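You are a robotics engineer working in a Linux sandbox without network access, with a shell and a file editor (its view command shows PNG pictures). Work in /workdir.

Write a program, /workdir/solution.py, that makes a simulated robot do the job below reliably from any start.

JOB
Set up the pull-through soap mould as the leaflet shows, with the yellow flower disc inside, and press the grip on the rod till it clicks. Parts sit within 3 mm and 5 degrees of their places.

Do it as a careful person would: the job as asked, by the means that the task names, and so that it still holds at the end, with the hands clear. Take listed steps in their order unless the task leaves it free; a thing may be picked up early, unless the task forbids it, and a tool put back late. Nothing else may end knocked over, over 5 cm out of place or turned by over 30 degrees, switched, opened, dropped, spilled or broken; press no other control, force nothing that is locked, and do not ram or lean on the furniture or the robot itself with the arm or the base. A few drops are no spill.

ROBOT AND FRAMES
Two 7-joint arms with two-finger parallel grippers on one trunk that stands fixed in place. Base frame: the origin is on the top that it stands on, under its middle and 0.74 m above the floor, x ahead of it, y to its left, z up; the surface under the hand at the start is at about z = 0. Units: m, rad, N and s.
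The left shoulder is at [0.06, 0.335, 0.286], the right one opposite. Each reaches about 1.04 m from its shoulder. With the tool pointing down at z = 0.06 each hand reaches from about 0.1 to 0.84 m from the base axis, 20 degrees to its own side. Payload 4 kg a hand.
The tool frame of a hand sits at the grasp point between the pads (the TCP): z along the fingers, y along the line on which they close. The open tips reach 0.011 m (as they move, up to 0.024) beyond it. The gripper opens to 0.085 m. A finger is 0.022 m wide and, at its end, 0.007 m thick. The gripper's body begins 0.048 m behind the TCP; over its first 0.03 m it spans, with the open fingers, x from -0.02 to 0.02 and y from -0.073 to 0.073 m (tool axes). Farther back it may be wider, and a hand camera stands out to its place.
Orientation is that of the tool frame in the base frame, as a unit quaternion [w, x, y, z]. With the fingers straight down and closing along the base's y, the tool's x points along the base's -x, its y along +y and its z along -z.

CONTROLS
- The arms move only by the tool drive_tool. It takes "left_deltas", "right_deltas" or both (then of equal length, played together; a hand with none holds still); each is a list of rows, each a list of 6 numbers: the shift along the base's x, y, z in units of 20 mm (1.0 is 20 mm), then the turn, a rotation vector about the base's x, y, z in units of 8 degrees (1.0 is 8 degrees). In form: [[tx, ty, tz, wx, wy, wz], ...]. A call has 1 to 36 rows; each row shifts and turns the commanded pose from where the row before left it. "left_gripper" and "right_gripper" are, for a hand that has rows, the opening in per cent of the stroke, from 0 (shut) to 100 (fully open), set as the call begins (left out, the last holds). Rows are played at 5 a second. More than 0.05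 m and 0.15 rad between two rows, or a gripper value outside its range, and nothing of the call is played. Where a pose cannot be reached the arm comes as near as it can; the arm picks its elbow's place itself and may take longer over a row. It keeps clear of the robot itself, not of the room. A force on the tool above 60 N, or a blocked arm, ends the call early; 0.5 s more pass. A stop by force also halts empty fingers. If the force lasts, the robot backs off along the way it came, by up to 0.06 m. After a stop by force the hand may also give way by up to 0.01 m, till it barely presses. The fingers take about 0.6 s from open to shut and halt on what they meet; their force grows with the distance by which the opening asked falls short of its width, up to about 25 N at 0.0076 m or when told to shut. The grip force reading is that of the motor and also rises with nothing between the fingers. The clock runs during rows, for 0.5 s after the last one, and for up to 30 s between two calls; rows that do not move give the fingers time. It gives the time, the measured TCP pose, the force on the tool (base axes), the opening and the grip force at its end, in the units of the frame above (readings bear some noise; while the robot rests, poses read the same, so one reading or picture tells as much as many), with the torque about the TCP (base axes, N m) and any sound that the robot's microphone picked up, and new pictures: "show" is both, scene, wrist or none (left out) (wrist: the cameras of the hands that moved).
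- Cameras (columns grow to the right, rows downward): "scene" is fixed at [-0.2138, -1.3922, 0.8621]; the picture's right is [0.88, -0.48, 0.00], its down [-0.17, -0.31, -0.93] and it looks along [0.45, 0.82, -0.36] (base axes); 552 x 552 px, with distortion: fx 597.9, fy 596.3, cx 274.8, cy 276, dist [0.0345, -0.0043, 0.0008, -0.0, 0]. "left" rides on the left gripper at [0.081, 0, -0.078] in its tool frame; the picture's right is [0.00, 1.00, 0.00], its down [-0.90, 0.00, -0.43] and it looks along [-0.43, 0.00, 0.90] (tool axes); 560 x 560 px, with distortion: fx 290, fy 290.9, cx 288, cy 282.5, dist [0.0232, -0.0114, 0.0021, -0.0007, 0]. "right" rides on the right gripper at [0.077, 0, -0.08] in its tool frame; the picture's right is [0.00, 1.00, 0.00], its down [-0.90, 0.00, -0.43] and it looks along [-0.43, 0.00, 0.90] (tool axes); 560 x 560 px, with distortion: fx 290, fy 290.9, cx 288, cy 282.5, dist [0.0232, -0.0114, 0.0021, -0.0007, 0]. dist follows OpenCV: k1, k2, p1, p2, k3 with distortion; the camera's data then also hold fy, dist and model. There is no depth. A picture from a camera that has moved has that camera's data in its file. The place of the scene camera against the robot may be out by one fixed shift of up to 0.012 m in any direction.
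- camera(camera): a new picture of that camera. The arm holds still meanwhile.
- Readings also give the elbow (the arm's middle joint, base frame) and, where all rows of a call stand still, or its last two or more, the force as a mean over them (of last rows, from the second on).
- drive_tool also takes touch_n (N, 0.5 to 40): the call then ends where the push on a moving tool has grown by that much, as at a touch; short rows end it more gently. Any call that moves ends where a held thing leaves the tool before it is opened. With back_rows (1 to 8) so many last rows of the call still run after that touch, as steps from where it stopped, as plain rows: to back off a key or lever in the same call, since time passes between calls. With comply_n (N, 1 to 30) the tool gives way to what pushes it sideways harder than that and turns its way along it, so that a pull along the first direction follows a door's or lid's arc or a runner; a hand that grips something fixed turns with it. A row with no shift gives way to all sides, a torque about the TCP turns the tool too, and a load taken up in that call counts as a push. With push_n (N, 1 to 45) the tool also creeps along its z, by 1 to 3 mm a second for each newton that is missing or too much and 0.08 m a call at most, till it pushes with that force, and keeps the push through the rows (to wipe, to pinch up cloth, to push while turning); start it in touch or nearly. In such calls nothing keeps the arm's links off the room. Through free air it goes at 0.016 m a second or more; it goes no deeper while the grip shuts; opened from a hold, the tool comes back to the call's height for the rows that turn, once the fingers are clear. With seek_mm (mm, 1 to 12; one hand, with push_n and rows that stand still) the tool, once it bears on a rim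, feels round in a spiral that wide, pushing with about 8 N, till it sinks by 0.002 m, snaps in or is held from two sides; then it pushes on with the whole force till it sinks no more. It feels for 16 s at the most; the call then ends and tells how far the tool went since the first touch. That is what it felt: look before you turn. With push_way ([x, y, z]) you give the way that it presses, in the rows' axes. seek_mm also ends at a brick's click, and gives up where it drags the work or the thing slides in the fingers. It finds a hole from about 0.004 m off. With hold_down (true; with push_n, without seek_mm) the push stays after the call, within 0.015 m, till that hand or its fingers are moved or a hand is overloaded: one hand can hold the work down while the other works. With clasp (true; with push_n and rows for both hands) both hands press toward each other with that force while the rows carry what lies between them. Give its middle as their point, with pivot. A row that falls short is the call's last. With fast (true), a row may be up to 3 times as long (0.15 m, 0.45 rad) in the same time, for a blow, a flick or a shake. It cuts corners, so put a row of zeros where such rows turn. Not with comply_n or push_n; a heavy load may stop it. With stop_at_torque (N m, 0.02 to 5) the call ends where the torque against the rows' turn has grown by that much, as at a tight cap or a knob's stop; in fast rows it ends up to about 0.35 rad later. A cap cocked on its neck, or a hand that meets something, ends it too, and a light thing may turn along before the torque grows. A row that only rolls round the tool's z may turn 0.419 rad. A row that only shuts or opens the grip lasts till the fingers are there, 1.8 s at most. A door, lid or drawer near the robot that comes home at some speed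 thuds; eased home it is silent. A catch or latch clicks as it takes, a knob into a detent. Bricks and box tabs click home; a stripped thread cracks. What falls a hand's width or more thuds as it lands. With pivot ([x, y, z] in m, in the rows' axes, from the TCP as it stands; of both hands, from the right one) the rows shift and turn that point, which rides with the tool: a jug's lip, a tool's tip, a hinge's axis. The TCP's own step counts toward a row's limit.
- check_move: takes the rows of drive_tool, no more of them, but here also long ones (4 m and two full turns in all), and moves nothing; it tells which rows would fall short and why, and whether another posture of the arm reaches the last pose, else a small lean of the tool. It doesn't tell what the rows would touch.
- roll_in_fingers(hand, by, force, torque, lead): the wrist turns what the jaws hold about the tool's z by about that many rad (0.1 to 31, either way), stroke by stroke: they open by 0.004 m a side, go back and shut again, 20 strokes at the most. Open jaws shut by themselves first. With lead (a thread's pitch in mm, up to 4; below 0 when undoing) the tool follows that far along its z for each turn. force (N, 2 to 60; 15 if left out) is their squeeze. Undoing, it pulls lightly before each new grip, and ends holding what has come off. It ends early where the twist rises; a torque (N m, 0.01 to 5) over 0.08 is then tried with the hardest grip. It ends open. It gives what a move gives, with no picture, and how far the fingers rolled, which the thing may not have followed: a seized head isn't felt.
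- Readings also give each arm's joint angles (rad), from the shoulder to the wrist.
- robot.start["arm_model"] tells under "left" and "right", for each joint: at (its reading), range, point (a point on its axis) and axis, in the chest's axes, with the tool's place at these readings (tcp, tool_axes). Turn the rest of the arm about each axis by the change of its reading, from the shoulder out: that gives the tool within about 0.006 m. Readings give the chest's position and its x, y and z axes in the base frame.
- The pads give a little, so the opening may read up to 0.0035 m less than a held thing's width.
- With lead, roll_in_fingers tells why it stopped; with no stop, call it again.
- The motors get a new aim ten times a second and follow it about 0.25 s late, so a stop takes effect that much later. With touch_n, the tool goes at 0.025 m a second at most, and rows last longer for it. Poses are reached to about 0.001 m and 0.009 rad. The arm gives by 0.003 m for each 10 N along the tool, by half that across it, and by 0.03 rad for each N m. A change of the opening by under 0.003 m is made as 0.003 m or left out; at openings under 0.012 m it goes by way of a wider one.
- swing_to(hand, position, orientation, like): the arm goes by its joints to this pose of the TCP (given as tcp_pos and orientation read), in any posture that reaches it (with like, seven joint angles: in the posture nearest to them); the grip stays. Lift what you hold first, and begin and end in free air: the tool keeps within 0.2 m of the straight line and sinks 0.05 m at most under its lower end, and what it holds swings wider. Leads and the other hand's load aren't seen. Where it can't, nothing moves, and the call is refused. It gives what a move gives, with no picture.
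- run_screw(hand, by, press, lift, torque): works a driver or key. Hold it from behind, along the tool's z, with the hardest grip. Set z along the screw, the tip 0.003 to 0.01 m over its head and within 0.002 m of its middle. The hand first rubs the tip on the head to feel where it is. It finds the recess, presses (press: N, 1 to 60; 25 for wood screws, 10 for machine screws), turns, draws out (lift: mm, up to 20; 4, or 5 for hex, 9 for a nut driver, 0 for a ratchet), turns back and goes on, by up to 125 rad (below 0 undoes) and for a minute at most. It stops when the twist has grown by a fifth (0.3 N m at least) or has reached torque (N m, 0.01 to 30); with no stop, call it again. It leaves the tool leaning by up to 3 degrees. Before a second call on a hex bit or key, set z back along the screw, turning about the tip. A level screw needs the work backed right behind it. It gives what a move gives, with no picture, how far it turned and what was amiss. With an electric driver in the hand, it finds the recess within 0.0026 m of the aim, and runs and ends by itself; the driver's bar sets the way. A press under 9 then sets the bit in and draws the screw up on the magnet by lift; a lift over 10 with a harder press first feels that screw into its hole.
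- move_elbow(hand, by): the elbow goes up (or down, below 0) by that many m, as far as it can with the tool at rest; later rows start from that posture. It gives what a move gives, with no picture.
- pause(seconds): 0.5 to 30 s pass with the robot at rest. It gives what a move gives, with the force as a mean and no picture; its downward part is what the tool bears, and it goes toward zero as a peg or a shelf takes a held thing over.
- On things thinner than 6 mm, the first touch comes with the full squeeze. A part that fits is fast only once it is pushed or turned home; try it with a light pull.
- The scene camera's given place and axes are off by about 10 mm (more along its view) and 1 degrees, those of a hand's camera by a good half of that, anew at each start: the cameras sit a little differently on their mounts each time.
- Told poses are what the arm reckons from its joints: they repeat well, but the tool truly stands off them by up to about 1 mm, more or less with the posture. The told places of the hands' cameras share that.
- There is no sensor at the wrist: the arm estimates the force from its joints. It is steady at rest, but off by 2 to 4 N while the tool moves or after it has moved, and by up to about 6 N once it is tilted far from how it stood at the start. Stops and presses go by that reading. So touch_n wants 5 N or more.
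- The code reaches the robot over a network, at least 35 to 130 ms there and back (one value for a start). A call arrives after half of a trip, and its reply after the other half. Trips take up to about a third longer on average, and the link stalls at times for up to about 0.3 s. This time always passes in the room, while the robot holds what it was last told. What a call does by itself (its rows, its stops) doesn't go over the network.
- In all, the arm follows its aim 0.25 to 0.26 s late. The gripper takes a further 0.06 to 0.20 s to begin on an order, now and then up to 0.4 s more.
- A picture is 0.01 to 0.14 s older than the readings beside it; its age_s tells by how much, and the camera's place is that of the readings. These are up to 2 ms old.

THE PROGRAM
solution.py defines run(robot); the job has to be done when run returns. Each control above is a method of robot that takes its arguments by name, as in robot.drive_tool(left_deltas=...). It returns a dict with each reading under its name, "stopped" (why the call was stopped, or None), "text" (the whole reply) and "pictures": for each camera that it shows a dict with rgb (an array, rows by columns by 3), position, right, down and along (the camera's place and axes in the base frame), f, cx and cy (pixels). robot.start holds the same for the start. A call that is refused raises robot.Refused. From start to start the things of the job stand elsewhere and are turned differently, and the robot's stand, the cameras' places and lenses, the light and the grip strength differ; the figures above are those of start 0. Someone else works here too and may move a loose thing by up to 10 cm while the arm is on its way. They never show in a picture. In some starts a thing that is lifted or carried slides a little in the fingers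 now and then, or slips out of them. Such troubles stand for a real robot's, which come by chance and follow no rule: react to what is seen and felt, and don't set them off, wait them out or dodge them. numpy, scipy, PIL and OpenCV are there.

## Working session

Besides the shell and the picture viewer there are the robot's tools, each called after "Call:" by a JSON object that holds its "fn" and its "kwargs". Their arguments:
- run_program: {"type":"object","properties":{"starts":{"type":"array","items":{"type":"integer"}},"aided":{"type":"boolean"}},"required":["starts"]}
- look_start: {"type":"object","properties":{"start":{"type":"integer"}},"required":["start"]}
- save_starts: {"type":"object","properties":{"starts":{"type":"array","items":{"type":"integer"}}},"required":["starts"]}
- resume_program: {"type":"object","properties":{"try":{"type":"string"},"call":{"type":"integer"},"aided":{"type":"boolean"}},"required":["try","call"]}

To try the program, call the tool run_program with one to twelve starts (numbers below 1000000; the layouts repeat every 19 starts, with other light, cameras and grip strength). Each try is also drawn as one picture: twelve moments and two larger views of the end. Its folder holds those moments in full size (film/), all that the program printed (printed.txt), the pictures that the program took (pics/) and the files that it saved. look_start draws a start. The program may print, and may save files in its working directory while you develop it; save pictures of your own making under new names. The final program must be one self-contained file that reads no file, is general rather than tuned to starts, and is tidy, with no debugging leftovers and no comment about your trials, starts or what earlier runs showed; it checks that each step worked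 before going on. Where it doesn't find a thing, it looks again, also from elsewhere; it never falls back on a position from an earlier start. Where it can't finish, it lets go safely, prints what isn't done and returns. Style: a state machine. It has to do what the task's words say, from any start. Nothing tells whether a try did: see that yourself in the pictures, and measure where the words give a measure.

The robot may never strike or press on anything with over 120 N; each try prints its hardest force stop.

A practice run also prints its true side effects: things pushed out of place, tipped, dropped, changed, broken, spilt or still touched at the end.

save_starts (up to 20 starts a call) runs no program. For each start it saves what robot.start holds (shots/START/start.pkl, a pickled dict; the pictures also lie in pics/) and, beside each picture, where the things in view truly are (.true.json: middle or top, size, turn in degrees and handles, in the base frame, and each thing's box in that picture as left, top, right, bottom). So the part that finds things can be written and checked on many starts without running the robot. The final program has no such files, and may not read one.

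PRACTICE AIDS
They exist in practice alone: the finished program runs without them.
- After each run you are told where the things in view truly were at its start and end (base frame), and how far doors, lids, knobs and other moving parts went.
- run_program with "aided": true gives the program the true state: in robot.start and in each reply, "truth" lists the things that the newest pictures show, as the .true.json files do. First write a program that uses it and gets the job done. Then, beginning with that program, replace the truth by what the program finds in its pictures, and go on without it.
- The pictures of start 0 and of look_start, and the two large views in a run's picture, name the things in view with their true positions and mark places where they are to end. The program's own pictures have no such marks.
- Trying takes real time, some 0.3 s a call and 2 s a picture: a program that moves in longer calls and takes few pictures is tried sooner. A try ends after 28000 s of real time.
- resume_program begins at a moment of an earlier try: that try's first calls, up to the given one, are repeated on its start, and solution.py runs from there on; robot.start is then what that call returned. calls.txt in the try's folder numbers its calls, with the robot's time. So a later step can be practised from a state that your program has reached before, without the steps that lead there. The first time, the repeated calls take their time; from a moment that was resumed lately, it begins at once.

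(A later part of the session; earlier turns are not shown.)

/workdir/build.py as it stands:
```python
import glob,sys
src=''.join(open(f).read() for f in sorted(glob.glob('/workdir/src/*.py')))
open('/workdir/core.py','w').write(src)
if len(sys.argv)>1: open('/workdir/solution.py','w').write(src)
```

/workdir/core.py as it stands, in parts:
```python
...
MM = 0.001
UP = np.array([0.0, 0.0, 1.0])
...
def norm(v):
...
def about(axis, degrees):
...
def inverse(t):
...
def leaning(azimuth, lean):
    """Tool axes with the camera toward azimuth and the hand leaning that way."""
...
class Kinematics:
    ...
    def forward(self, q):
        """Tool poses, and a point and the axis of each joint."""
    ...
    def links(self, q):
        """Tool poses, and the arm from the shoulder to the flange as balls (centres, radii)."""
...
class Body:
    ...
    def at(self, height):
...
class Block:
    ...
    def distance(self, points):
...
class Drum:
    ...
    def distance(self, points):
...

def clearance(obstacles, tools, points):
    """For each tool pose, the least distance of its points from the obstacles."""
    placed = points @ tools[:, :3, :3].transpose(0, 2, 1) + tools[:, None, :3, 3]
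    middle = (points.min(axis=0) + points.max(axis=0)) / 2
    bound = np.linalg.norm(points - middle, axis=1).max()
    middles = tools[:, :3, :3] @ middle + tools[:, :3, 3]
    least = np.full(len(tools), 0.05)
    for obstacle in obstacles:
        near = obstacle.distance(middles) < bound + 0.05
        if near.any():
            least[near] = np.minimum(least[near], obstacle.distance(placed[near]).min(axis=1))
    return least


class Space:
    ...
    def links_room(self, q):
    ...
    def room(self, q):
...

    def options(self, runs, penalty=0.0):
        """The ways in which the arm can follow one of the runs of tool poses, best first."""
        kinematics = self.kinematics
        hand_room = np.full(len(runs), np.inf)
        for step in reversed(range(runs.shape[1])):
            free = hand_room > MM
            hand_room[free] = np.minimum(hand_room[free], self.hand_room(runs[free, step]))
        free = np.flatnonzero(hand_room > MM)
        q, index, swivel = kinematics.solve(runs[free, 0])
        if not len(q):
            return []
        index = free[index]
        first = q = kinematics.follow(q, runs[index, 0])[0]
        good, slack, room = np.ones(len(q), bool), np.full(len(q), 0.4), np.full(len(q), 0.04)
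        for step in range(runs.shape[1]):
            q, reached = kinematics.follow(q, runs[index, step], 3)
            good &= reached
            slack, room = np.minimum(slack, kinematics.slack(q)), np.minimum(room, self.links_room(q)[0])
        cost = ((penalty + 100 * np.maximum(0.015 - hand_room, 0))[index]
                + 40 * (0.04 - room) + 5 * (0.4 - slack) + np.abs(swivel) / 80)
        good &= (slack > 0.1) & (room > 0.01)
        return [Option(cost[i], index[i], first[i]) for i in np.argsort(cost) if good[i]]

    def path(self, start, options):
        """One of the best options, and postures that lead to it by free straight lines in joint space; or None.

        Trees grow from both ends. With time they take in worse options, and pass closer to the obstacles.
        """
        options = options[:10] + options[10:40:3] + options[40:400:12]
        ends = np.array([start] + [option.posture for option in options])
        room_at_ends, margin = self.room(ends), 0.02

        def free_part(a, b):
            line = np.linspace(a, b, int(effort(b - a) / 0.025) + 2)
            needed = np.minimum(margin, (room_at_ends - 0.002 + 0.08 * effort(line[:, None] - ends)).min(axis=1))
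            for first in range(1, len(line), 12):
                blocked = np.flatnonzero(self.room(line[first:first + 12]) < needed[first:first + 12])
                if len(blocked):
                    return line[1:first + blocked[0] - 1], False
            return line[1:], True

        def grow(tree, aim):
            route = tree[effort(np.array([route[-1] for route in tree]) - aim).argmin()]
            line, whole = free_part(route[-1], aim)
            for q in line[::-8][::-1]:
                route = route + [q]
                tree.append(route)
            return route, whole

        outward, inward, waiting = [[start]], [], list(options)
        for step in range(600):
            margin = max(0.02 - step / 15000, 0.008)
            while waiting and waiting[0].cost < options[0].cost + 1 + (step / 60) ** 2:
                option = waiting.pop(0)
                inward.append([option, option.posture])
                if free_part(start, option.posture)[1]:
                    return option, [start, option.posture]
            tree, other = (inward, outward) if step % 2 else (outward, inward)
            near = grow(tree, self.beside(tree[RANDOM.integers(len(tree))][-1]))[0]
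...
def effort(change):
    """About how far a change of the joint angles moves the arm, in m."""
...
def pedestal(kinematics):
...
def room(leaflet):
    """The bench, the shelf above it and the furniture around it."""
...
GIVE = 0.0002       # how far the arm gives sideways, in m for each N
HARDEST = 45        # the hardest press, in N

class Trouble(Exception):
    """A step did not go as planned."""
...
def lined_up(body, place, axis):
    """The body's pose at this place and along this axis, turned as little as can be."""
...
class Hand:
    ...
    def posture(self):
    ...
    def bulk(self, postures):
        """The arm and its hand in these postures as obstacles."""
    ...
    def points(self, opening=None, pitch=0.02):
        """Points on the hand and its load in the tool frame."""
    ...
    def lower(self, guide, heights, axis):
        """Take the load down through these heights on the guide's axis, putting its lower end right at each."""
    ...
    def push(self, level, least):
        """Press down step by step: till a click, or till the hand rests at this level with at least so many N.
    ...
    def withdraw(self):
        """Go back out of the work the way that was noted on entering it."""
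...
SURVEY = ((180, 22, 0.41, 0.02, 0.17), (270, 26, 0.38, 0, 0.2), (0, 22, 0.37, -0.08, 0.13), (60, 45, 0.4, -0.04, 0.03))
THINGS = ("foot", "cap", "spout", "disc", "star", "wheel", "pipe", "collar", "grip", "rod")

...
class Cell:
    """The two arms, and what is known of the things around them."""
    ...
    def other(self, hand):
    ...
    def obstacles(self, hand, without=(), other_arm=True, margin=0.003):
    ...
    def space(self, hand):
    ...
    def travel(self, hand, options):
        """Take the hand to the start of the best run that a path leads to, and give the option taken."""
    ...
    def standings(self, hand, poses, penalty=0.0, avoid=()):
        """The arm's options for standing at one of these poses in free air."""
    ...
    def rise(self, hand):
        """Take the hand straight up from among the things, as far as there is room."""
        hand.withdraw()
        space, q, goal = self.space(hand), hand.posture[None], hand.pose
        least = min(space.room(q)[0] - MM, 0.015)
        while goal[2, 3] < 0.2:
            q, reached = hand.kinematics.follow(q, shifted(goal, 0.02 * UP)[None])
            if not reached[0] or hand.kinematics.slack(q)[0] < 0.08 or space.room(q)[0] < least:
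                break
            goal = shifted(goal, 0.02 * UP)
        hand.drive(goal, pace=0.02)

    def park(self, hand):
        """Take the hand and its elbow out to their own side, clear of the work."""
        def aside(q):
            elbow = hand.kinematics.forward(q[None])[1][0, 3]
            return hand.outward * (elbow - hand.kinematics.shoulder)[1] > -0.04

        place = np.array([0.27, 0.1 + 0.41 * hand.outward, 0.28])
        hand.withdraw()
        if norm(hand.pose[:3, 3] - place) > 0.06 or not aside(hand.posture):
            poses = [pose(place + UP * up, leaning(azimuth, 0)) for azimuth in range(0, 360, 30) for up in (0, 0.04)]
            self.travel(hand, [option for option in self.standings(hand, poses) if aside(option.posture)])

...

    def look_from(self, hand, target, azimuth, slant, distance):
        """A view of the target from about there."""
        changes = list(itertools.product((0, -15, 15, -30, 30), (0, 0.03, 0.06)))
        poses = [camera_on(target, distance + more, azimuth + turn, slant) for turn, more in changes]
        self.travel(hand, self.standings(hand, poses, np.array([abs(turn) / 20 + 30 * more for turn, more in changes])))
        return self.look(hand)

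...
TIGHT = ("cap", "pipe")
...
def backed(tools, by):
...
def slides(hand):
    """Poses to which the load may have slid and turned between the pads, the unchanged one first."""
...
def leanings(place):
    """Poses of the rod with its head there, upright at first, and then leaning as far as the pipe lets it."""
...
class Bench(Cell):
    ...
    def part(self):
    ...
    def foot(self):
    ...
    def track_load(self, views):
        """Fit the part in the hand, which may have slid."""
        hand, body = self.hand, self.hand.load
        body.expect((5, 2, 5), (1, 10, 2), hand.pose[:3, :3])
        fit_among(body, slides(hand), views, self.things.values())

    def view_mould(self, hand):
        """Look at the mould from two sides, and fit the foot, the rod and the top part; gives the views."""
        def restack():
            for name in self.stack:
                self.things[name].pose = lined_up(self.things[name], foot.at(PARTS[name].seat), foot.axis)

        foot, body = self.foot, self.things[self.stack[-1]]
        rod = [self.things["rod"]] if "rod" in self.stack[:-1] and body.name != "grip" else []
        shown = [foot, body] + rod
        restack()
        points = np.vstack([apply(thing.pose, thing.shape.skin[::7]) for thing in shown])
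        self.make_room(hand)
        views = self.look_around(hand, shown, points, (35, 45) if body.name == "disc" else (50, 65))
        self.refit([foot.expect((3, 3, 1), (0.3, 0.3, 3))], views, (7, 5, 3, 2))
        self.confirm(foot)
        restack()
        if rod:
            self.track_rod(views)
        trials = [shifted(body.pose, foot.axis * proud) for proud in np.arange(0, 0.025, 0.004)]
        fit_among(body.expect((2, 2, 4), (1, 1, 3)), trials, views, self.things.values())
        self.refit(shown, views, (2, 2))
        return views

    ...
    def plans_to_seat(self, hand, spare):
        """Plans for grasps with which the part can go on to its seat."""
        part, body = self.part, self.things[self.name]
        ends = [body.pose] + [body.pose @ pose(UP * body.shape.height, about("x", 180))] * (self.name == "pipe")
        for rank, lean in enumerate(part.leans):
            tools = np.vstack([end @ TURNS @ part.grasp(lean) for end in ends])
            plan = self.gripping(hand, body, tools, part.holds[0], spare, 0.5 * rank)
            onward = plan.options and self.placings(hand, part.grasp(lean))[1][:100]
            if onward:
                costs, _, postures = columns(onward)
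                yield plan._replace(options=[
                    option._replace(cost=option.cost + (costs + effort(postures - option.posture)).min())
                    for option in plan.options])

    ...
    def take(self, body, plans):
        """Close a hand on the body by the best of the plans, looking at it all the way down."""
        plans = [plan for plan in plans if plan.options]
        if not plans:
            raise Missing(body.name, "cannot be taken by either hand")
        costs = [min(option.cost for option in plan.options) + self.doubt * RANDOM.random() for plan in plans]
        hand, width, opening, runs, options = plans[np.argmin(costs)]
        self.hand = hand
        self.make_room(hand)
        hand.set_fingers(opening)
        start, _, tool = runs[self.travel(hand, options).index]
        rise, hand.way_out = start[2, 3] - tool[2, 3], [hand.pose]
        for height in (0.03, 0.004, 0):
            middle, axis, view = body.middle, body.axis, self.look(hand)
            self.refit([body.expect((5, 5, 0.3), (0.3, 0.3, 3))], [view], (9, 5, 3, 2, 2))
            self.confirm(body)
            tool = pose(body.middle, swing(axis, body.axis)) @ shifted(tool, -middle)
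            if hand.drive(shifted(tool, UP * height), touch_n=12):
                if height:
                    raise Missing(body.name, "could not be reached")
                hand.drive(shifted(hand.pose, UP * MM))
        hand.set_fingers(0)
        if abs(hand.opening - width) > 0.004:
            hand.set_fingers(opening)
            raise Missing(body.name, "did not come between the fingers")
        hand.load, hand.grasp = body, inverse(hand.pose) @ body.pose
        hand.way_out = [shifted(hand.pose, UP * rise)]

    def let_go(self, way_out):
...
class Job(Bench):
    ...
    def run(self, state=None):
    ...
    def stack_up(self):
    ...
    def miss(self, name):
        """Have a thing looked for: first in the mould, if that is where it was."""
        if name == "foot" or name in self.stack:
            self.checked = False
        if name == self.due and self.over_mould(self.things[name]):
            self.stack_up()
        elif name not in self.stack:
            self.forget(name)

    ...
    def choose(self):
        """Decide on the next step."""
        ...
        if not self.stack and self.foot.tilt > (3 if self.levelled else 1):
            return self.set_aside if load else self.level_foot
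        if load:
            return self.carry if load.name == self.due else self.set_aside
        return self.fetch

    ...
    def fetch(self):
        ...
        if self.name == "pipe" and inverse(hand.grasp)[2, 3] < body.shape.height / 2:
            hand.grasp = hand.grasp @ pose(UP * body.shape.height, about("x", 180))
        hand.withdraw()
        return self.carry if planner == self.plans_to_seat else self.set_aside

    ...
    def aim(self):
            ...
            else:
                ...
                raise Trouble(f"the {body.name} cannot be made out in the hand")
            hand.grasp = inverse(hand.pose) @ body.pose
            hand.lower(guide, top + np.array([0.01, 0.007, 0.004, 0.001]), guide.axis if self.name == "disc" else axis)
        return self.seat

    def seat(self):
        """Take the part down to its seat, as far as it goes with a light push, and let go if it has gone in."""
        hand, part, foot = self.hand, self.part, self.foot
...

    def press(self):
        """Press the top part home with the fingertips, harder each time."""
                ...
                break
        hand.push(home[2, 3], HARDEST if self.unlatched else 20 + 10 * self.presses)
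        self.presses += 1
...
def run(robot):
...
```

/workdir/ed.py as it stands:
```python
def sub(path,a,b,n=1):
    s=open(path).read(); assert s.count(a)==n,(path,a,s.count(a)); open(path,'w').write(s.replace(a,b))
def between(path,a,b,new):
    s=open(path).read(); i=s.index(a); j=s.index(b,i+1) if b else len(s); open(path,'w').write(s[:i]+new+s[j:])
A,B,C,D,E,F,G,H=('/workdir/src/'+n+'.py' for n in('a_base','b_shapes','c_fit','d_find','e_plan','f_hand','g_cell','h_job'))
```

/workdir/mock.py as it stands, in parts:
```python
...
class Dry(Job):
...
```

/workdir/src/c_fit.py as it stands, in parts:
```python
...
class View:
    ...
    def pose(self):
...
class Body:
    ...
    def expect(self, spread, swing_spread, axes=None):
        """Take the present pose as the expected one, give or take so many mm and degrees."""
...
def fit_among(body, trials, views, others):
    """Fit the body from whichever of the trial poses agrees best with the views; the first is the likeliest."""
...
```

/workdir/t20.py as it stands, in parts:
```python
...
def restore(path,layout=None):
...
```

View /workdir/runs/028_start58/film.png

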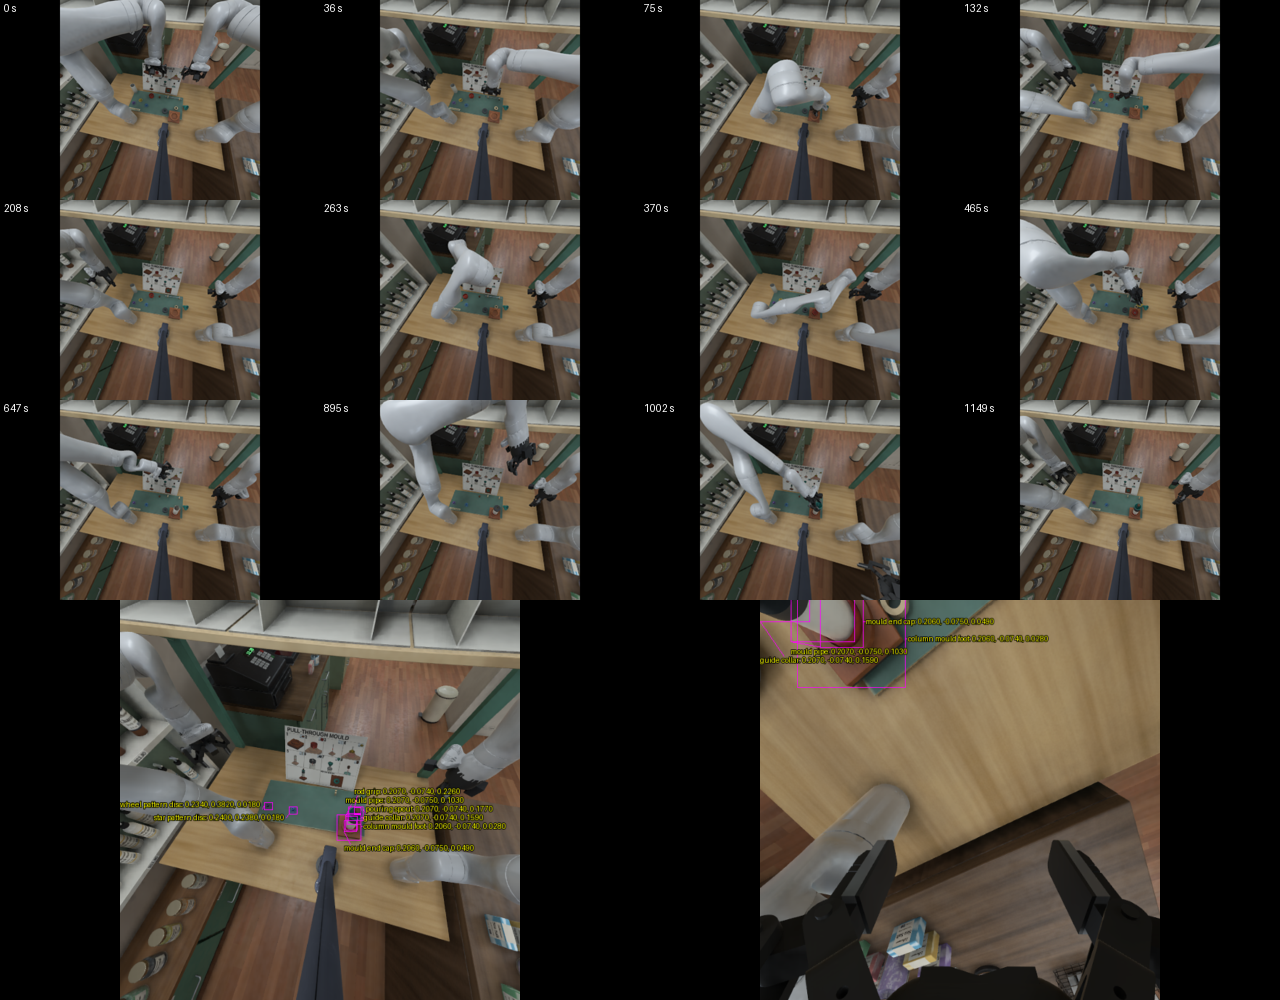

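```bash
cd /workdir && export OMP_NUM_THREADS=1 OPENBLAS_NUM_THREADS=1 && grep -v "^   step" runs/028_start58/log.txt | cut -c1-200 | awk '/#406/{f=1} f' | grep -v "!! refused" | head -40; ls runs/028_start58/film; cat mock.py | head -90; cat > t30.py <<'E'
from t20 import *
np.set_printoptions(suppress=True,linewidth=200,precision=3)
for f in sorted(__import__('glob').glob('runs/028_start58/s0*.pkl')):
    n=int(f[-8:-4])
    if not 345<n<440: continue
    job,st=restore(f); h=job.hands[0]; tool,c,r=h.kinematics.links(h.posture[None])
    obs=room(job.leaflet.pose)
    print(n,st,'tcp',h.pose[:3,3],'z',h.pose[:3,2],'q',h.posture.round(2),'elbow',c[0,7],'wrist',c[0,15],'room',[round(float((o.distance(c[0])-r).min()),3) for o in obs[1:4]],job.space(h).room(h.posture[None]))
print(job.leaflet.pose[:3,3])
E
python3 t30.py
```

```text
   #406 drive_tool the left forearm leant on something, up to 7 N
   #407 drive_tool the left forearm leant on something, up to 6 N
   #408 drive_tool the left forearm leant on something, up to 7 N
   #409 drive_tool the left forearm leant on something, up to 5 N
== fetch spout left #409 t908 real 937
   #410 drive_tool the left forearm leant on something, up to 9 N
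   #411 swing_to the left forearm leant on something, up to 11 N
fetch (spout): there is no free way for the left arm
== recover spout left #420 t924 real 953
   #422 drive_tool left hand out of reach, approached as far as the arm can: row 1 (row 1: the arm would meet the other arm; short by 0.009 m and 0.0 rad)
== fetch spout left #424 t928 real 955
fetch (spout): there is no free way for the left arm
== recover spout left #428 t933 real 962
== fetch spout left #432 t937 real 964
  fit60 #435 | spout d[-1.7 1.3 -0.1] 0.2° t62.3 s0.68/302 err[-0.2 -0.7 -0.1] T63
  fit61 #437 | spout d[-0.1 0.2 -0.0] 0.4° t62.5 s0.69/343 err[-0.2 -0.5 -0.1] T63
  fit62 #439 | spout d[-0.1 0.2 -0.0] 0.2° t62.6 s0.73/394 err[-0.4 -0.3 -0.2] T63
== carry spout left #442 t958 real 983
== aim spout left #445 t967 real 995
  among63 #453 | spout d[0.4 -0.0 -0.3] 0.3° t0.2 s0.60/806 err[-0.2 -0.1 0.9] T0
  among64 #453 | rod d[0.5 -0.3 -0.3] 0.2° t0.2 s0.64/102 err[-0.1 -0.7 0.0] T0
  fit65 #453 | spout d[-0.3 -0.3 0.1] 0.6° t0.6 s0.49/433 err[-0.5 -0.4 1.0] T0 | rod d[-0.2 0.1 0.1] 0.0° t0.2 s0.61/102 err[-0.3 -0.6 0.2] T0
  among66 #468 | spout d[1.1 0.4 -0.3] 0.9° t0.7 s0.53/696 err[0.7 -0.1 0.8] T1
  fit67 #468 | collar d[0.2 -0.3 -0.2] 0.2° t0.1 s0.66/268 err[1.0 -0.7 0.4] T0
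  fit68 #468 | spout d[0.2 -0.2 -0.2] 0.7° t0.7 s0.41/336 err[0.9 -0.3 0.6] T1 | collar d[-0.4 0.0 0.0] 0.0° t0.1 s0.64/268 err[0.7 -0.7 0.5] T0
== seat spout left #472 t1021 real 1069
   touch False proud -0.4 [-1.4  2.3 10.3]
== inspect spout left #476 t1028 real 1079
  fit69 #484 | foot d[-0.7 0.2 -0.1] 0.1° t0.0 s0.53/578 err[-0.2 -1.2 -0.3] T0
  among70 #484 | rod d[0.9 -0.6 0.2] 0.6° t0.6 s0.58/63 err[-0.3 -0.7 0.5] T0
  among71 #484 | spout d[1.2 0.3 -0.6] 0.3° t0.3 s0.54/396 err[-0.1 -0.9 0.4] T0
  fit72 #484 | foot d[-0.1 -0.1 -0.3] 0.0° t0.1 s0.53/581 err[-0.3 -1.3 -0.5] T0 | spout d[-0.3 0.1 0.1] 0.2° t0.3 s0.54/396 err[-0.3 -0.8 0.5] T0 | rod d[-0.1 -0.1 0.2] 0.1° t0.6 s0.57/65 err[-0.4 -0
RESULT spout [ 1.1  0.5 -0.2] 0.3
== fetch grip left #484 t1053 real 1098
  fit73 #491 | grip d[0.6 -0.1 0.0] 0.1° t0.3 s0.57/102 err[0.7 -0.8 -0.7] T0
  fit74 #493 | grip d[0.3 0.0 0.1] 0.0° t0.3 s0.45/129 err[1.0 -0.8 -0.7] T0
  fit75 #495 | grip d[0.1 0.1 0.1] 0.0° t0.3 s0.44/149 err[1.1 -0.7 -0.6] T0
== carry grip right #498 t1081 real 1121
== aim grip right #501 t1088 real 1128
  among76 #509 | grip d[-0.0 0.3 1.6] 0.5° t0.6 s0.47/227 err[0.7 0.2 0.8] T1
00_0s.png
01_36s.png
02_75s.png
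03_132s.png
04_208s.png
05_263s.png
06_370s.png
07_465s.png
08_647s.png
09_895s.png
10_1002s.png
11_1149s.png
# kinematic stand-in for the robot: exercises the planning without pictures
import sys; sys.path.insert(0,'/workdir')
import core,pickle,json,time,functools
from core import *
from dv import NAMES
np.set_printoptions(suppress=True,linewidth=200,precision=3)
class Mock:
    class Refused(Exception): pass
    def __init__(s,layout):
        s.start=pickle.load(open('/workdir/shots/%d/start.pkl'%layout,'rb')); s.n=0; s.t=0
        s.k={h:Kinematics(s.start,h) for h in SIDES}; s.q={h:np.array(s.start[h+'_joint angles']) for h in SIDES}; s.o={h:0.085 for h in SIDES}; s.width=0.02; s.job=None; s.worst=[]
        s.start.update(s.reply())
    def tool(s,h): return s.k[h].forward(s.q[h][None])[0][0]
    def reply(s,stopped=None):
        d={'stopped':stopped,'text':'','t':s.t}; s.n+=1
        for h in SIDES:
            t=s.tool(h); d[h+'_tcp_pos']=t[:3,3]; d[h+'_orientation']=np.roll(Rotation.from_matrix(t[:3,:3]).as_quat(),1); d[h+'_joint angles']=s.q[h]; d[h+'_opening']=s.o[h]; d[h+'_force']=np.zeros(3); d[h+'_torque']=np.zeros(3)
        return d
    def swing_to(s,hand,position,orientation,like):
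        s.t+=1.5+np.abs(s.q[hand]-like).max(); s.q[hand]=np.array(like); return s.reply()
    def pause(s,seconds): s.t+=seconds; return s.reply()
    def drive_tool(s,**k):
        for h in SIDES:
            if h+'_deltas' not in k: continue
            t=s.tool(h)
            if h+'_gripper' in k: s.o[h]=k[h+'_gripper']*0.00085 or s.width
            for r in k[h+'_deltas']:
                t=pose(t[:3,3]+np.array(r[:3])*0.02,rotation(np.radians(8*np.array(r[3:])))@t[:3,:3]); q,ok=s.k[h].follow(s.q[h][None],t[None]); s.q[h]=q[0]; s.t+=0.2
                if not ok[0] or s.k[h].slack(q[0])<0: print('   !! out of range',h,q[0]); break
        s.t+=0.6
        return s.reply()
REFS={int(r['path'].split('start')[1].split('/')[0])%19:r for r in pickle.load(open('/workdir/refs.pkl','rb'))}
def fake_among(body,trials,views,others): body.pose=trials[0]; body.support=1
core.fit_among=fake_among
class Dry(Job):
    def __init__(s,layout):
        super().__init__(Mock(layout)); s.layout=layout; s.poses=dict(REFS[layout]['poses']); s.robot.job=s
        for t in json.load(open('/workdir/shots/%d/pics/000_scene.true.json'%layout))['things']:
            n=NAMES.get(t['name'])
            if n=='pipe' and t['tilt']>45:
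                R=about('z',t['yaw'])@about('y',90); s.poses[n]=pose(np.array(t['centre'])-R[:,2]*0.06,R)
    def find_sheets(s):
        s.board,s.leaflet=(Body(n,s.poses[n]) for n in('board','leaflet'))
        for h in s.hands: h.drive(shifted(h.pose,[-0.05,0,0]),pace=0.02)
        return True
    def calibrate(s,views): s.things={n:Body(n,s.poses[n]) for n in THINGS}; s.lost=[]
    def look(s,hand): return None
    def refit(s,bodies,views,*a):
        for b in bodies: b.support=1
    def review(s,*a): pass
    def take(s,body,plans):
        for h in s.hands:
            def sf(o,h=h):
                if o>0: s.robot.width=next(p.width for p in plans if p.opening==o)
                Hand.set_fingers(h,o)
            h.set_fingers=sf
        try: return super().take(body,plans)
        finally:
            s.robot.width=0
            for h in s.hands: del h.set_fingers
    def forget(s,name):
        if name in s.things: s.poses[name]=s.things[name].pose
        super().forget(name)
    def look_for(s,name):
        b=Body(name,s.poses[name]); t=b.tilt; rests=RESTS[name]
        rest={'disc':0 if t<80 else 135 if t<160 else 180,'collar':0 if t<78 else 90 if t<110 else 180,'cap':0 if t<60 else 90 if t<115 else 180,'spout':0 if t<12 else 63 if t<130 else 180,'grip':0 if t<30 else 82 if t<140 else 180}.get(name,90)
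        s.things[name]=s.lay(name,b.middle,bearing(b.axis),rest); print('   settled',name,round(t),'->',rest,b.middle); return []
    def lay(s,name,xy,yaw,tilt):
        b=Body(name,pose(axes=about('z',yaw)@about('y',tilt)))
        inside=(s.board.shape.plate[1,:2]-np.abs(apply(inverse(s.board.pose),np.r_[xy[:2],0])[:2])).min()
        b.pose=shifted(b.pose,np.r_[xy[:2]-b.middle[:2],BOARD_TOP*(inside>0)-b.lowest]); return b
def timed(job,verbose=True):
    log=[]
    for st in 'orient level_foot fetch carry aim seat press inspect recover finish give_up set_aside'.split():
        if not hasattr(job,st): continue
        def wrap(f):
            @functools.wraps(f)
            def g():
                t=time.process_time(); n=job.robot.n
                try: return f()
                finally: log.append('%s/%s/%s %.0fs'%(f.__name__,job.name,job.hand and job.hand.side[0],time.process_time()-t))
            return g
        setattr(job,st,wrap(getattr(job,st)))
    return log
def one(layout):
    import io
    out=io.StringIO()
    with contextlib.redirect_stdout(out):
        job=Dry(layout); log=timed(job); t=time.process_time(); job.run()
    lines=[l for l in out.getvalue().split('\n') if l and not l.startswith(('RESULT','   '))]
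351 fetch tcp [0.27  0.511 0.28 ] z [ 0.001 -0.    -1.   ] q [-1.93  0.64 -1.9   1.96  0.61  1.44  2.49] elbow [-0.038  0.582  0.61 ] wrist [0.273 0.536 0.59 ] room [0.071, 0.771, 0.098] [0.05]
365 recover tcp [ 0.244 -0.175  0.123] z [ 0.174  0.217 -0.961] q [ 1.06  0.92 -0.6   1.22  0.67  1.4  -2.59] elbow [0.255 0.047 0.532] wrist [ 0.215 -0.246  0.424] room [0.095, 0.181, 0.416] [-0.042]
369 fetch tcp [ 0.243 -0.175  0.203] z [ 0.174  0.214 -0.961] q [ 1.07  0.83 -0.61  1.11  0.61  1.56 -2.51] elbow [0.24  0.065 0.561] wrist [ 0.214 -0.244  0.505] room [0.098, 0.176, 0.414] [-0.037]
374 recover tcp [ 0.166 -0.202  0.22 ] z [ 0.201  0.171 -0.965] q [ 1.29  0.78 -0.46  1.08  0.5   1.54 -1.45] elbow [0.177 0.048 0.577] wrist [ 0.128 -0.259  0.523] room [0.157, 0.242, 0.42] [-0.017]
378 fetch tcp [ 0.165 -0.202  0.22 ] z [ 0.202  0.17  -0.965] q [ 1.29  0.78 -0.46  1.08  0.5   1.55 -1.45] elbow [0.176 0.047 0.577] wrist [ 0.127 -0.259  0.523] room [0.158, 0.243, 0.42] [-0.016]
379 recover tcp [ 0.165 -0.202  0.22 ] z [ 0.202  0.17  -0.965] q [ 1.29  0.78 -0.46  1.08  0.5   1.55 -1.45] elbow [0.176 0.047 0.577] wrist [ 0.127 -0.259  0.523] room [0.158, 0.243, 0.42] [-0.016]
383 fetch tcp [ 0.165 -0.202  0.22 ] z [ 0.202  0.17  -0.965] q [ 1.29  0.78 -0.46  1.08  0.5   1.55 -1.45] elbow [0.176 0.047 0.577] wrist [ 0.127 -0.259  0.523] room [0.158, 0.243, 0.42] [-0.016]
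389 recover tcp [ 0.17  -0.225  0.392] z [ 0.498 -0.17  -0.85 ] q [-1.   -0.64 -2.03  1.1  -0.15  1.34  0.74] elbow [-0.068  0.132  0.635] wrist [ 0.037 -0.162  0.666] room [0.268, 0.313, 0.439] [-0.043]
393 fetch tcp [ 0.171 -0.226  0.392] z [ 0.498 -0.171 -0.85 ] q [-1.   -0.65 -2.03  1.1  -0.15  1.34  0.74] elbow [-0.068  0.131  0.635] wrist [ 0.037 -0.164  0.666] room [0.267, 0.312, 0.439] [-0.043]
398 recover tcp [ 0.335 -0.136  0.487] z [-0.02  -0.52  -0.854] q [ 0.29  0.36 -0.87  1.11 -0.    1.32 -1.73] elbow [0.225 0.308 0.674] wrist [0.363 0.035 0.745] room [-0.019, 0.292, 0.295] [-0.024]
402 fetch tcp [ 0.335 -0.136  0.487] z [-0.004 -0.515 -0.857] q [ 0.3   0.35 -0.86  1.11  0.01  1.31 -1.74] elbow [0.221 0.308 0.675] wrist [0.358 0.034 0.746] room [-0.014, 0.292, 0.297] [-0.025]
405 recover tcp [ 0.343 -0.171  0.39 ] z [-0.058 -0.381 -0.923] q [ 0.6   0.48 -0.55  1.11  0.    1.3  -1.82] elbow [0.246 0.241 0.654] wrist [ 0.383 -0.042  0.67 ] room [-0.039, 0.232, 0.348] [-0.039]
409 fetch tcp [ 0.344 -0.171  0.39 ] z [-0.06  -0.38  -0.923] q [ 0.6   0.48 -0.55  1.11  0.    1.3  -1.82] elbow [0.247 0.24  0.653] wrist [ 0.384 -0.043  0.67 ] room [-0.04, 0.232, 0.348] [-0.04]
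420 recover tcp [ 0.224 -0.178  0.106] z [ 0.248  0.482 -0.84 ] q [ 1.43  1.08 -0.03  0.87  0.34  1.67 -2.1 ] elbow [ 0.149 -0.033  0.482] wrist [ 0.171 -0.328  0.373] room [0.211, 0.203, 0.435] [-0.037]
424 fetch tcp [ 0.224 -0.178  0.107] z [ 0.246  0.48  -0.842] q [ 1.43  1.08 -0.03  0.87  0.34  1.67 -2.1 ] elbow [ 0.149 -0.032  0.484] wrist [ 0.171 -0.327  0.375] room [0.211, 0.202, 0.435] [-0.038]
428 recover tcp [ 0.223 -0.188  0.114] z [ 0.248  0.484 -0.84 ] q [ 1.45  1.1   0.03  0.8   0.3   1.72 -2.07] elbow [ 0.141 -0.038  0.476] wrist [ 0.17  -0.337  0.382] room [0.221, 0.198, 0.436] [-0.029]
432 fetch tcp [ 0.225 -0.188  0.115] z [ 0.257  0.484 -0.837] q [ 1.45  1.1   0.03  0.8   0.3   1.72 -2.08] elbow [ 0.14  -0.038  0.476] wrist [ 0.169 -0.337  0.381] room [0.222, 0.2, 0.436] [-0.029]
[0.436 0.141 0.   ]
```

```bash
cd /workdir && export OMP_NUM_THREADS=1 OPENBLAS_NUM_THREADS=1 && python3 - <<'E'
from ed import *
between(E,'def clearance(','    def options(self','''def clearances(obstacles, tools, points):
    """For each tool pose and each obstacle, the least distance of the tool's points from it, up to 5 cm."""
    placed = points @ tools[:, :3, :3].transpose(0, 2, 1) + tools[:, None, :3, 3]
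    middle = (points.min(axis=0) + points.max(axis=0)) / 2
    bound = np.linalg.norm(points - middle, axis=1).max()
    middles = tools[:, :3, :3] @ middle + tools[:, :3, 3]
    least = np.full((len(tools), len(obstacles)), 0.05)
    for k, obstacle in enumerate(obstacles):
        near = obstacle.distance(middles) < bound + 0.05
        if near.any():
            least[near, k] = obstacle.distance(placed[near]).min(axis=1, initial=0.05)
    return least


def clearance(obstacles, tools, points):
    return clearances(obstacles, tools, points).min(axis=1, initial=0.05)


class Space:
    """Tells how much room one arm has, with its hand and load, among given obstacles."""

    def __init__(self, kinematics, obstacles, points):
        self.kinematics, self.obstacles, self.points = kinematics, obstacles, points
        self.pedestal = pedestal(kinematics)

    def link_rooms(self, q):
        """For each posture, the links' distances from each obstacle, the pedestal and the hand; and the tool poses."""
        tools, centres, radii = self.kinematics.links(q)
        hand = np.concatenate([tools[:, None, :3, 3] + tools[:, None, :3, :3] @ p
                               for p in ([0, 0, -0.02], [0.06, 0, -0.1], [0, 0, -0.1])], axis=1)
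        rooms = [(obstacle.distance(centres) - radii).min(axis=1) for obstacle in self.obstacles] + [
            (self.pedestal.distance(centres[:, 12:]) - radii[12:]).min(axis=1),
            np.linalg.norm(hand[:, :, None] - centres[:, None, :7], axis=3).min(axis=(1, 2)) - 0.11]
        return np.transpose(rooms), tools

    def rooms(self, q):
        """For each posture, the links' and the hand's distances from each obstacle."""
        rooms, tools = self.link_rooms(q)
        return np.hstack([rooms, clearances(self.obstacles + [self.pedestal], tools, self.points)])

    def hand_room(self, tools):
        return clearance(self.obstacles + [self.pedestal], tools, self.points)

''')
sub(E,'np.minimum(room, self.links_room(q)[0])','np.minimum(room, self.link_rooms(q)[0].min(axis=1))')
between(E,'        Trees grow from both ends.','        def grow(','''        Trees grow from both ends. With time they take in worse options, and pass closer to the obstacles.
        Near an end, the path may be as close to each obstacle as that end is.
        """
        free = self.rooms(np.array([option.posture for option in options[:500]])).min(axis=1) > -0.005
        options = list(itertools.compress(options, free))
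        options = options[:10] + options[10:40:3] + options[40:400:12]
        ends = np.array([start] + [option.posture for option in options])
        rooms_at_ends, margin = self.rooms(ends), 0.02

        def free_part(a, b):
            line = np.linspace(a, b, int(effort(b - a) / 0.025) + 2)
            for first in range(1, len(line), 12):
                piece = line[first:first + 12]
                needed = (rooms_at_ends - 0.002 + 0.08 * effort(piece[:, None] - ends)[..., None]).min(axis=1)
                blocked = np.flatnonzero((self.rooms(piece) < np.minimum(needed, margin)).any(axis=1))
                if len(blocked):
                    return line[1:first + blocked[0] - 1], False
            return line[1:], True

''')
sub(E,'for step in range(600):','for step in range(600 if options else 0):')
sub(G,'least = min(space.room(q)[0] - MM, 0.015)','least = np.minimum(space.rooms(q) - MM, 0.015)')
sub(G,'or space.room(q)[0] < least:','or (space.rooms(q) < least).any():')
between(G,'    def park(self, hand):','    def look_from(','''    def park(self, hand, coming=()):
        """Take the hand and its elbow out to their own side, clear of the work and of the obstacles that are coming."""
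        def aside(q):
            elbow = hand.kinematics.forward(q[None])[1][0, 3]
            return hand.outward * (elbow - hand.kinematics.shoulder)[1] > -0.04

        def crowding(q):
            return max(0.02 - space.rooms(q[None]).min(), 0)

        places, space = PARKING[hand.side], Space(hand.kinematics, list(coming), hand.points())
        hand.withdraw()
        if min(norm(hand.pose[:3, 3] - place) for place in places) < 0.06 and aside(hand.posture) and not crowding(hand.posture):
            return
        stands = list(itertools.product(range(len(places)), range(0, 360, 30), (0, 0.04)))
        poses = [pose(places[rank] + UP * up, leaning(azimuth, 0)) for rank, azimuth, up in stands]
        options = self.standings(hand, poses, np.array([2.0 * rank for rank, _, _ in stands]))
        self.travel(hand, [option._replace(cost=option.cost + 400 * crowding(option.posture))
                           for option in options if aside(option.posture)])

    def make_room(self, hand, options=()):
        """Park the other hand, clear of the best of this one's options; park this one first if it is in the way."""
        best = [option.posture for option in sorted(options, key=lambda option: option.cost)[:3]]
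        coming = hand.bulk(np.array(best)) if best else ()
        try:
            self.park(self.other(hand), coming)
        except Trouble:
            self.park(hand)
            self.park(self.other(hand), coming)

''')
sub(G,'''THINGS = (''','''PARKING = {"left": ((0.27, 0.51, 0.28), (0.13, 0.59, 0.28)), "right": ((0.27, -0.31, 0.28), (0.2, -0.52, 0.32))}
THINGS = (''')
sub(H,'''        self.hand = hand
        self.make_room(hand)
''','''        self.hand = hand
        self.make_room(hand, options)
''')
sub(H,'''            return self.set_aside
        self.make_room(hand)
''','''            return self.set_aside
        self.make_room(hand, options)
''')
sub(H,'''        fit_among(body, slides(hand), views, self.things.values())
''','''        fit_among(body, slides(hand) + [body.reversed] * (body.name == "rod"), views, self.things.values())
''')
sub(H,'''            hand.grasp = inverse(hand.pose) @ body.pose
            hand.lower(guide, top''','''            hand.grasp = inverse(hand.pose) @ body.pose
            if body.tilt > 90:
                raise Trouble(f"the {body.name} is upside down in the hand")
            hand.lower(guide, top''')
sub(H,'''        fit_among(body.expect((2, 2, 4), (1, 1, 3)), trials,''','''        if body.name == "pipe":
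            trials += leanings(body.at(0.008))[6:]
        fit_among(body.expect((2, 2, 4), (1, 1, 3)), trials,''')
sub(H,'''[body.pose] + [body.pose @ pose(UP * body.shape.height, about("x", 180))] * (self.name == "pipe")''','''[body.pose] + [body.reversed] * (self.name == "pipe")''')
sub(H,'''            hand.grasp = hand.grasp @ pose(UP * body.shape.height, about("x", 180))
''','''            hand.grasp = inverse(hand.pose) @ body.reversed
''')
between(H,'        self.stack_up()\n        body.pose = lined_up(body, guide.at(end)','    def press(self):','''        if self.name in TIGHT:
            hand.push(hand.pose[2, 3] - proud, FIRM)
            proud = foot.axis @ (body.place - guide.at(end))
        self.stack_up()
        body.pose = lined_up(body, guide.at(end) + foot.axis * (max(proud, 0) - part.drop), foot.axis)
        self.let_go(backed(hand.pose, 0.07))
        return self.press if self.unlatched else self.inspect

''')
sub(H,'else 20 + 10 * self.presses)','else FIRM + 10 * self.presses)')
sub(F,'HARDEST = 45        # the hardest press, in N','FIRM, HARDEST = 20, 45      # presses, in N')
sub(H,'"""Take the part down to its seat, as far as it goes with a light push, and let go if it has gone in."""','"""Take the part down to its seat with a light push, a tight one then with a firm push, and let go."""')
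E
grep -n "\.room(\|links_room" src/*.py; python3 build.py; sed -n 90,120p mock.py; for d in runs/02[78]_start*; do grep -B1 -A0 "touch" $d/log.txt >/dev/null; awk '/== seat/{n=$3} /   touch/{if(n=="collar"||n=="spout"||n=="cap"||n=="grip") printf "%s %s %s; ", n,$2,$4}' $d/log.txt; echo; done
```

```text
    lines=[l for l in out.getvalue().split('\n') if l and not l.startswith(('RESULT','   '))]
    return '%d: seated %d cpu %.0f t %.0f calls %d hands %s | %s | slow %s'%(layout,len(job.stack),time.process_time()-t,job.robot.t,job.robot.n,''.join(l.split('/')[2][0] for l in log if l.startswith('seat')),' ; '.join(dict.fromkeys(lines)),[l for l in log if float(l.split()[-1][:-1])>12])
if __name__=='__main__':
    from multiprocessing import Pool
    for o in Pool(2).imap(one,[int(a) for a in sys.argv[1:]] or range(19)): print(o,flush=True)
cap True 5.9; collar True 0.3; spout False -0.0; grip False -0.3; 

cap False 1.4; collar False 0.1; spout True -0.1; grip False 0.3; 
cap False 2.7; 
cap False 0.5; collar True 0.7; spout False 0.6; grip False 1.0; 
cap False 0.4; collar False 0.5; spout False 0.3; grip False 0.3; 
cap True 6.0; collar False 0.6; spout True 0.5; grip False 0.5; 
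cap True 1.9; collar False -0.4; spout False -0.3; grip False 0.1; 
cap True 1.4; collar True -0.3; spout False -0.4; grip False -0.5; 
cap False 0.4; 
cap False -0.7; collar False -0.1; spout False 0.8; grip False 0.9; 
cap True 2.3; 
cap False -0.1; collar False 0.1; spout False 0.2; grip False -0.1; 
cap True 0.2; collar False -1.0; spout True 0.6; grip False 0.5; 
cap True 4.1; collar True 0.7; spout True 0.6; grip False 0.6; 
cap True 0.5; collar False 0.4; spout True 0.4; grip True 0.9; 
cap False 0.5; 
```

```bash
cd /workdir && export OMP_NUM_THREADS=1 OPENBLAS_NUM_THREADS=1 && sed -i 's/rests=RESTS\[name\]/rests=0/' mock.py && python3 - <<'E'
from ed import *
sub('/workdir/mock.py','''def timed(job''','''_path=Space.path
def checked_path(self,start,options):
    r=_path(self,start,options)
    if r:
        q=np.vstack([np.linspace(a,b,30) for a,b in zip(r[1],r[1][1:])]); m=self.rooms(q); k=m.min(axis=0).argmin()
        if m.min()<0.0: print('tight %.0f mm obstacle %d/%d at %d/%d'%(m.min()*1000,k%(len(self.obstacles)+2),len(self.obstacles),m[:,k].argmin(),len(q)))
    return r
Space.path=checked_path
def timed(job''')
E
timeout 575 python3 mock.py
```

```text
0: seated 7 cpu 43 t 519 calls 292 hands rrlrllr | Not done: the grip has not clicked. | slow []
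1: seated 7 cpu 40 t 588 calls 330 hands llllrlr | Not done: the grip has not clicked. | slow []
2: seated 7 cpu 39 t 501 calls 281 hands rrrrrrl | Not done: the grip has not clicked. | slow []
3: seated 7 cpu 42 t 526 calls 288 hands rrrlrlr | Not done: the grip has not clicked. | slow []
4: seated 7 cpu 56 t 561 calls 333 hands rrrrrrr | tight -6 mm obstacle 1/19 at 0/60 ; fetch (spout): there is no free way for the left arm ; tight -3 mm obstacle 8/32 at 0/30 ; Not done: the grip has not clicked. | slow []
5: seated 7 cpu 45 t 524 calls 295 hands rrlrllr | tight -3 mm obstacle 35/36 at 29/30 ; tight -3 mm obstacle 34/35 at 0/60 ; tight -1 mm obstacle 35/36 at 59/60 ; tight -1 mm obstacle 31/32 at 0/60 ; Not done: the grip has not clicked. | slow []
6: seated 7 cpu 38 t 517 calls 284 hands rrrrllr | Not done: the grip has not clicked. | slow []
7: seated 7 cpu 38 t 509 calls 285 hands rrrrrlr | tight -4 mm obstacle 35/36 at 89/90 ; tight -4 mm obstacle 31/32 at 0/60 ; Not done: the grip has not clicked. | slow []
8: seated 7 cpu 36 t 528 calls 298 hands rrrlrlr | Not done: the grip has not clicked. | slow []
9: seated 7 cpu 36 t 508 calls 283 hands rrrrrlr | tight -4 mm obstacle 35/36 at 59/60 ; tight -4 mm obstacle 31/32 at 0/60 ; Not done: the grip has not clicked. | slow []
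10: seated 7 cpu 36 t 477 calls 273 hands rrrrrll | Not done: the grip has not clicked. | slow []
11: seated 7 cpu 38 t 545 calls 296 hands lrllrlr | tight -2 mm obstacle 35/36 at 119/120 ; tight -2 mm obstacle 31/32 at 0/90 ; Not done: the grip has not clicked. | slow []
12: seated 7 cpu 41 t 564 calls 318 hands rrrrrll | Not done: the grip has not clicked. | slow []
13: seated 7 cpu 48 t 550 calls 316 hands rrlrrrr | fetch (spout): there is no free way for the left arm ; Not done: the grip has not clicked. | slow []
14: seated 7 cpu 42 t 529 calls 283 hands lrrrrlr | Not done: the grip has not clicked. | slow []
15: seated 7 cpu 41 t 540 calls 302 hands rrrlrlr | Not done: the grip has not clicked. | slow []
16: seated 7 cpu 41 t 511 calls 285 hands lrrrrlr | Not done: the grip has not clicked. | slow []
17: seated 7 cpu 35 t 527 calls 296 hands rrrlrrr | Not done: the grip has not clicked. | slow []
18: seated 7 cpu 39 t 507 calls 285 hands rrrrrrr | Not done: the grip has not clicked. | slow []
```

```bash
cd /workdir && export OMP_NUM_THREADS=1 OPENBLAS_NUM_THREADS=1 && cat > t31.py <<'E'
from mock import *
def one(L):
    import io
    out=io.StringIO()
    job=Dry(L); tr=Cell.travel
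    def travel(self,hand,options):
        try: return tr(self,hand,options)
        except Trouble:
            o=sorted(options,key=lambda o:o.cost); sp=self.space(hand)
            print('FAIL',self.name,hand.side,len(o),'other',self.other(hand).pose[:3,3],'here',hand.pose[:3,3],sp.rooms(hand.posture[None]).min(),len(sp.obstacles))
            if o:
                q=np.array([x.posture for x in o[:6]]); m=sp.rooms(q); print('FAIL  rooms',m.min(axis=1),m.argmin(axis=1)%(len(sp.obstacles)+2),hand.kinematics.forward(q)[0][:,:3,3][0],[round(x.cost,1) for x in o[:6]])
            raise
    Cell.travel=travel
    with contextlib.redirect_stdout(out): job.run()
    Cell.travel=tr
    return '\n'.join([str(L)]+[l for l in out.getvalue().split('\n') if l.startswith(('FAIL','fetch','tight'))])
if __name__=='__main__':
    from multiprocessing import Pool
    for o in Pool(2,maxtasksperchild=1).imap(one,[4,13,4,13,1,17]): print(o,flush=True)
E
timeout 500 python3 t31.py
```

```text
4
tight -6 mm obstacle 1/19 at 0/60
tight -3 mm obstacle 8/32 at 0/90
13
FAIL spout left 559 other [ 0.27 -0.31  0.28] here [0.27 0.51 0.28] 0.05 36
FAIL  rooms [-0.019 -0.019 -0.019 -0.019 -0.019 -0.019] [35 35 35 35 35 35] [ 0.322 -0.151  0.13 ] [np.float64(0.8), np.float64(0.8), np.float64(0.8), np.float64(0.8), np.float64(0.9), np.float64(0.9)]
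fetch (spout): there is no free way for the left arm
FAIL spout left 559 other [ 0.27 -0.31  0.28] here [0.27 0.51 0.28] 0.05 36
FAIL  rooms [-0.019 -0.019 -0.019 -0.019 -0.019 -0.019] [35 35 35 35 35 35] [ 0.322 -0.151  0.13 ] [np.float64(0.8), np.float64(0.8), np.float64(0.8), np.float64(0.8), np.float64(0.9), np.float64(0.9)]
fetch (spout): there is no free way for the left arm
4
tight -6 mm obstacle 1/19 at 0/60
tight -3 mm obstacle 8/32 at 0/90
13
FAIL spout left 559 other [ 0.27 -0.31  0.28] here [0.27 0.51 0.28] 0.05 36
FAIL  rooms [-0.01896753 -0.01897276 -0.01896559 -0.01898094 -0.0189915  -0.01901681] [35 35 35 35 35 35] [ 0.32236088 -0.15082571  0.13005405] [np.float64(0.8), np.float64(0.8), np.float64(0.8), np.float64(0.8), np.float64(0.9), np.float64(0.9)]
fetch (spout): there is no free way for the left arm
FAIL spout left 559 other [ 0.27 -0.31  0.28] here [0.27 0.51 0.28] 0.05 36
FAIL  rooms [-0.01896753 -0.01897276 -0.01896559 -0.01898094 -0.0189915  -0.01901681] [35 35 35 35 35 35] [ 0.32236088 -0.15082571  0.13005405] [np.float64(0.8), np.float64(0.8), np.float64(0.8), np.float64(0.8), np.float64(0.9), np.float64(0.9)]
fetch (spout): there is no free way for the left arm
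1
17
```

```bash
cd /workdir && export OMP_NUM_THREADS=1 OPENBLAS_NUM_THREADS=1 && python3 - <<'E'
from ed import *
between(G,'    def park(self, hand, coming=()):','    def look_from(','''    def park(self, hand, coming=()):
        """Take the hand and its elbow out to their own side, clear of the work and of the other arm's coming postures."""
        def aside(q):
            elbow = hand.kinematics.forward(q[None])[1][0, 3]
            return hand.outward * (elbow - hand.kinematics.shoulder)[1] > -0.04

        def crowding(q):
            if not coming:
                return 0
            return max(0.01 - Space(other.kinematics, hand.bulk(q[None]), points).rooms(np.array(coming)).min(), 0)

        other, places = self.other(hand), PARKING[hand.side]
        points = other.points()
        hand.withdraw()
        there = any(norm(hand.pose[:3, 3] - place) < 0.06 for place in places)
        if there and aside(hand.posture) and not crowding(hand.posture):
            return
        stands = list(itertools.product(range(len(places)), range(0, 360, 30), (0, 0.04)))
        poses = [pose(places[rank] + UP * up, leaning(azimuth, 0)) for rank, azimuth, up in stands]
        options = self.standings(hand, poses, np.array([2.0 * rank for rank, _, _ in stands]))
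        self.travel(hand, [option._replace(cost=option.cost + 600 * crowding(option.posture))
                           for option in options if aside(option.posture)])

    def make_room(self, hand, options=()):
        """Park the other hand, clear of the best of this one's options; park this one first if it is in the way."""
        coming = [option.posture for option in sorted(options, key=lambda option: option.cost)[:3]]
        try:
            self.park(self.other(hand), coming)
        except Trouble:
            self.park(hand)
            self.park(self.other(hand), coming)

''')
sub(E,'.min(axis=1) > -0.005\n','.min(axis=1) > -0.002\n')
E
python3 build.py && timeout 570 python3 mock.py | sed 's/Not done: the grip has not clicked.//'
```

```text
0: seated 7 cpu 42 t 520 calls 291 hands rrlrllr |  | slow []
1: seated 7 cpu 42 t 595 calls 329 hands llllrlr |  | slow []
2: seated 7 cpu 36 t 486 calls 276 hands rrrrrrl |  | slow []
3: seated 7 cpu 37 t 525 calls 289 hands rrrlrlr |  | slow []
4: seated 7 cpu 40 t 555 calls 308 hands rrrrrlr | tight -6 mm obstacle 1/19 at 0/60 ; tight -3 mm obstacle 8/32 at 0/60 ;  | slow []
5: seated 7 cpu 40 t 522 calls 292 hands rrlrllr |  | slow []
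6: seated 7 cpu 34 t 514 calls 286 hands rrrrllr |  | slow []
7: seated 7 cpu 36 t 511 calls 289 hands rrrrrlr |  | slow []
8: seated 7 cpu 33 t 533 calls 300 hands rrrlrlr |  | slow []
9: seated 7 cpu 33 t 520 calls 291 hands rrrrrlr |  | slow []
10: seated 7 cpu 36 t 489 calls 279 hands rrrrrll |  | slow []
11: seated 7 cpu 39 t 561 calls 302 hands lrllrlr |  | slow []
12: seated 7 cpu 41 t 554 calls 313 hands rrrrrll |  | slow []
13: seated 7 cpu 38 t 521 calls 296 hands rrlrrlr |  | slow []
14: seated 7 cpu 39 t 520 calls 285 hands lrrrrlr |  | slow []
15: seated 7 cpu 39 t 558 calls 305 hands rrrlrlr |  | slow []
16: seated 7 cpu 40 t 518 calls 289 hands lrrrrlr |  | slow []
17: seated 7 cpu 32 t 499 calls 282 hands rrrlrrr |  | slow []
18: seated 7 cpu 37 t 489 calls 280 hands rrrrrrr |  | slow []
```

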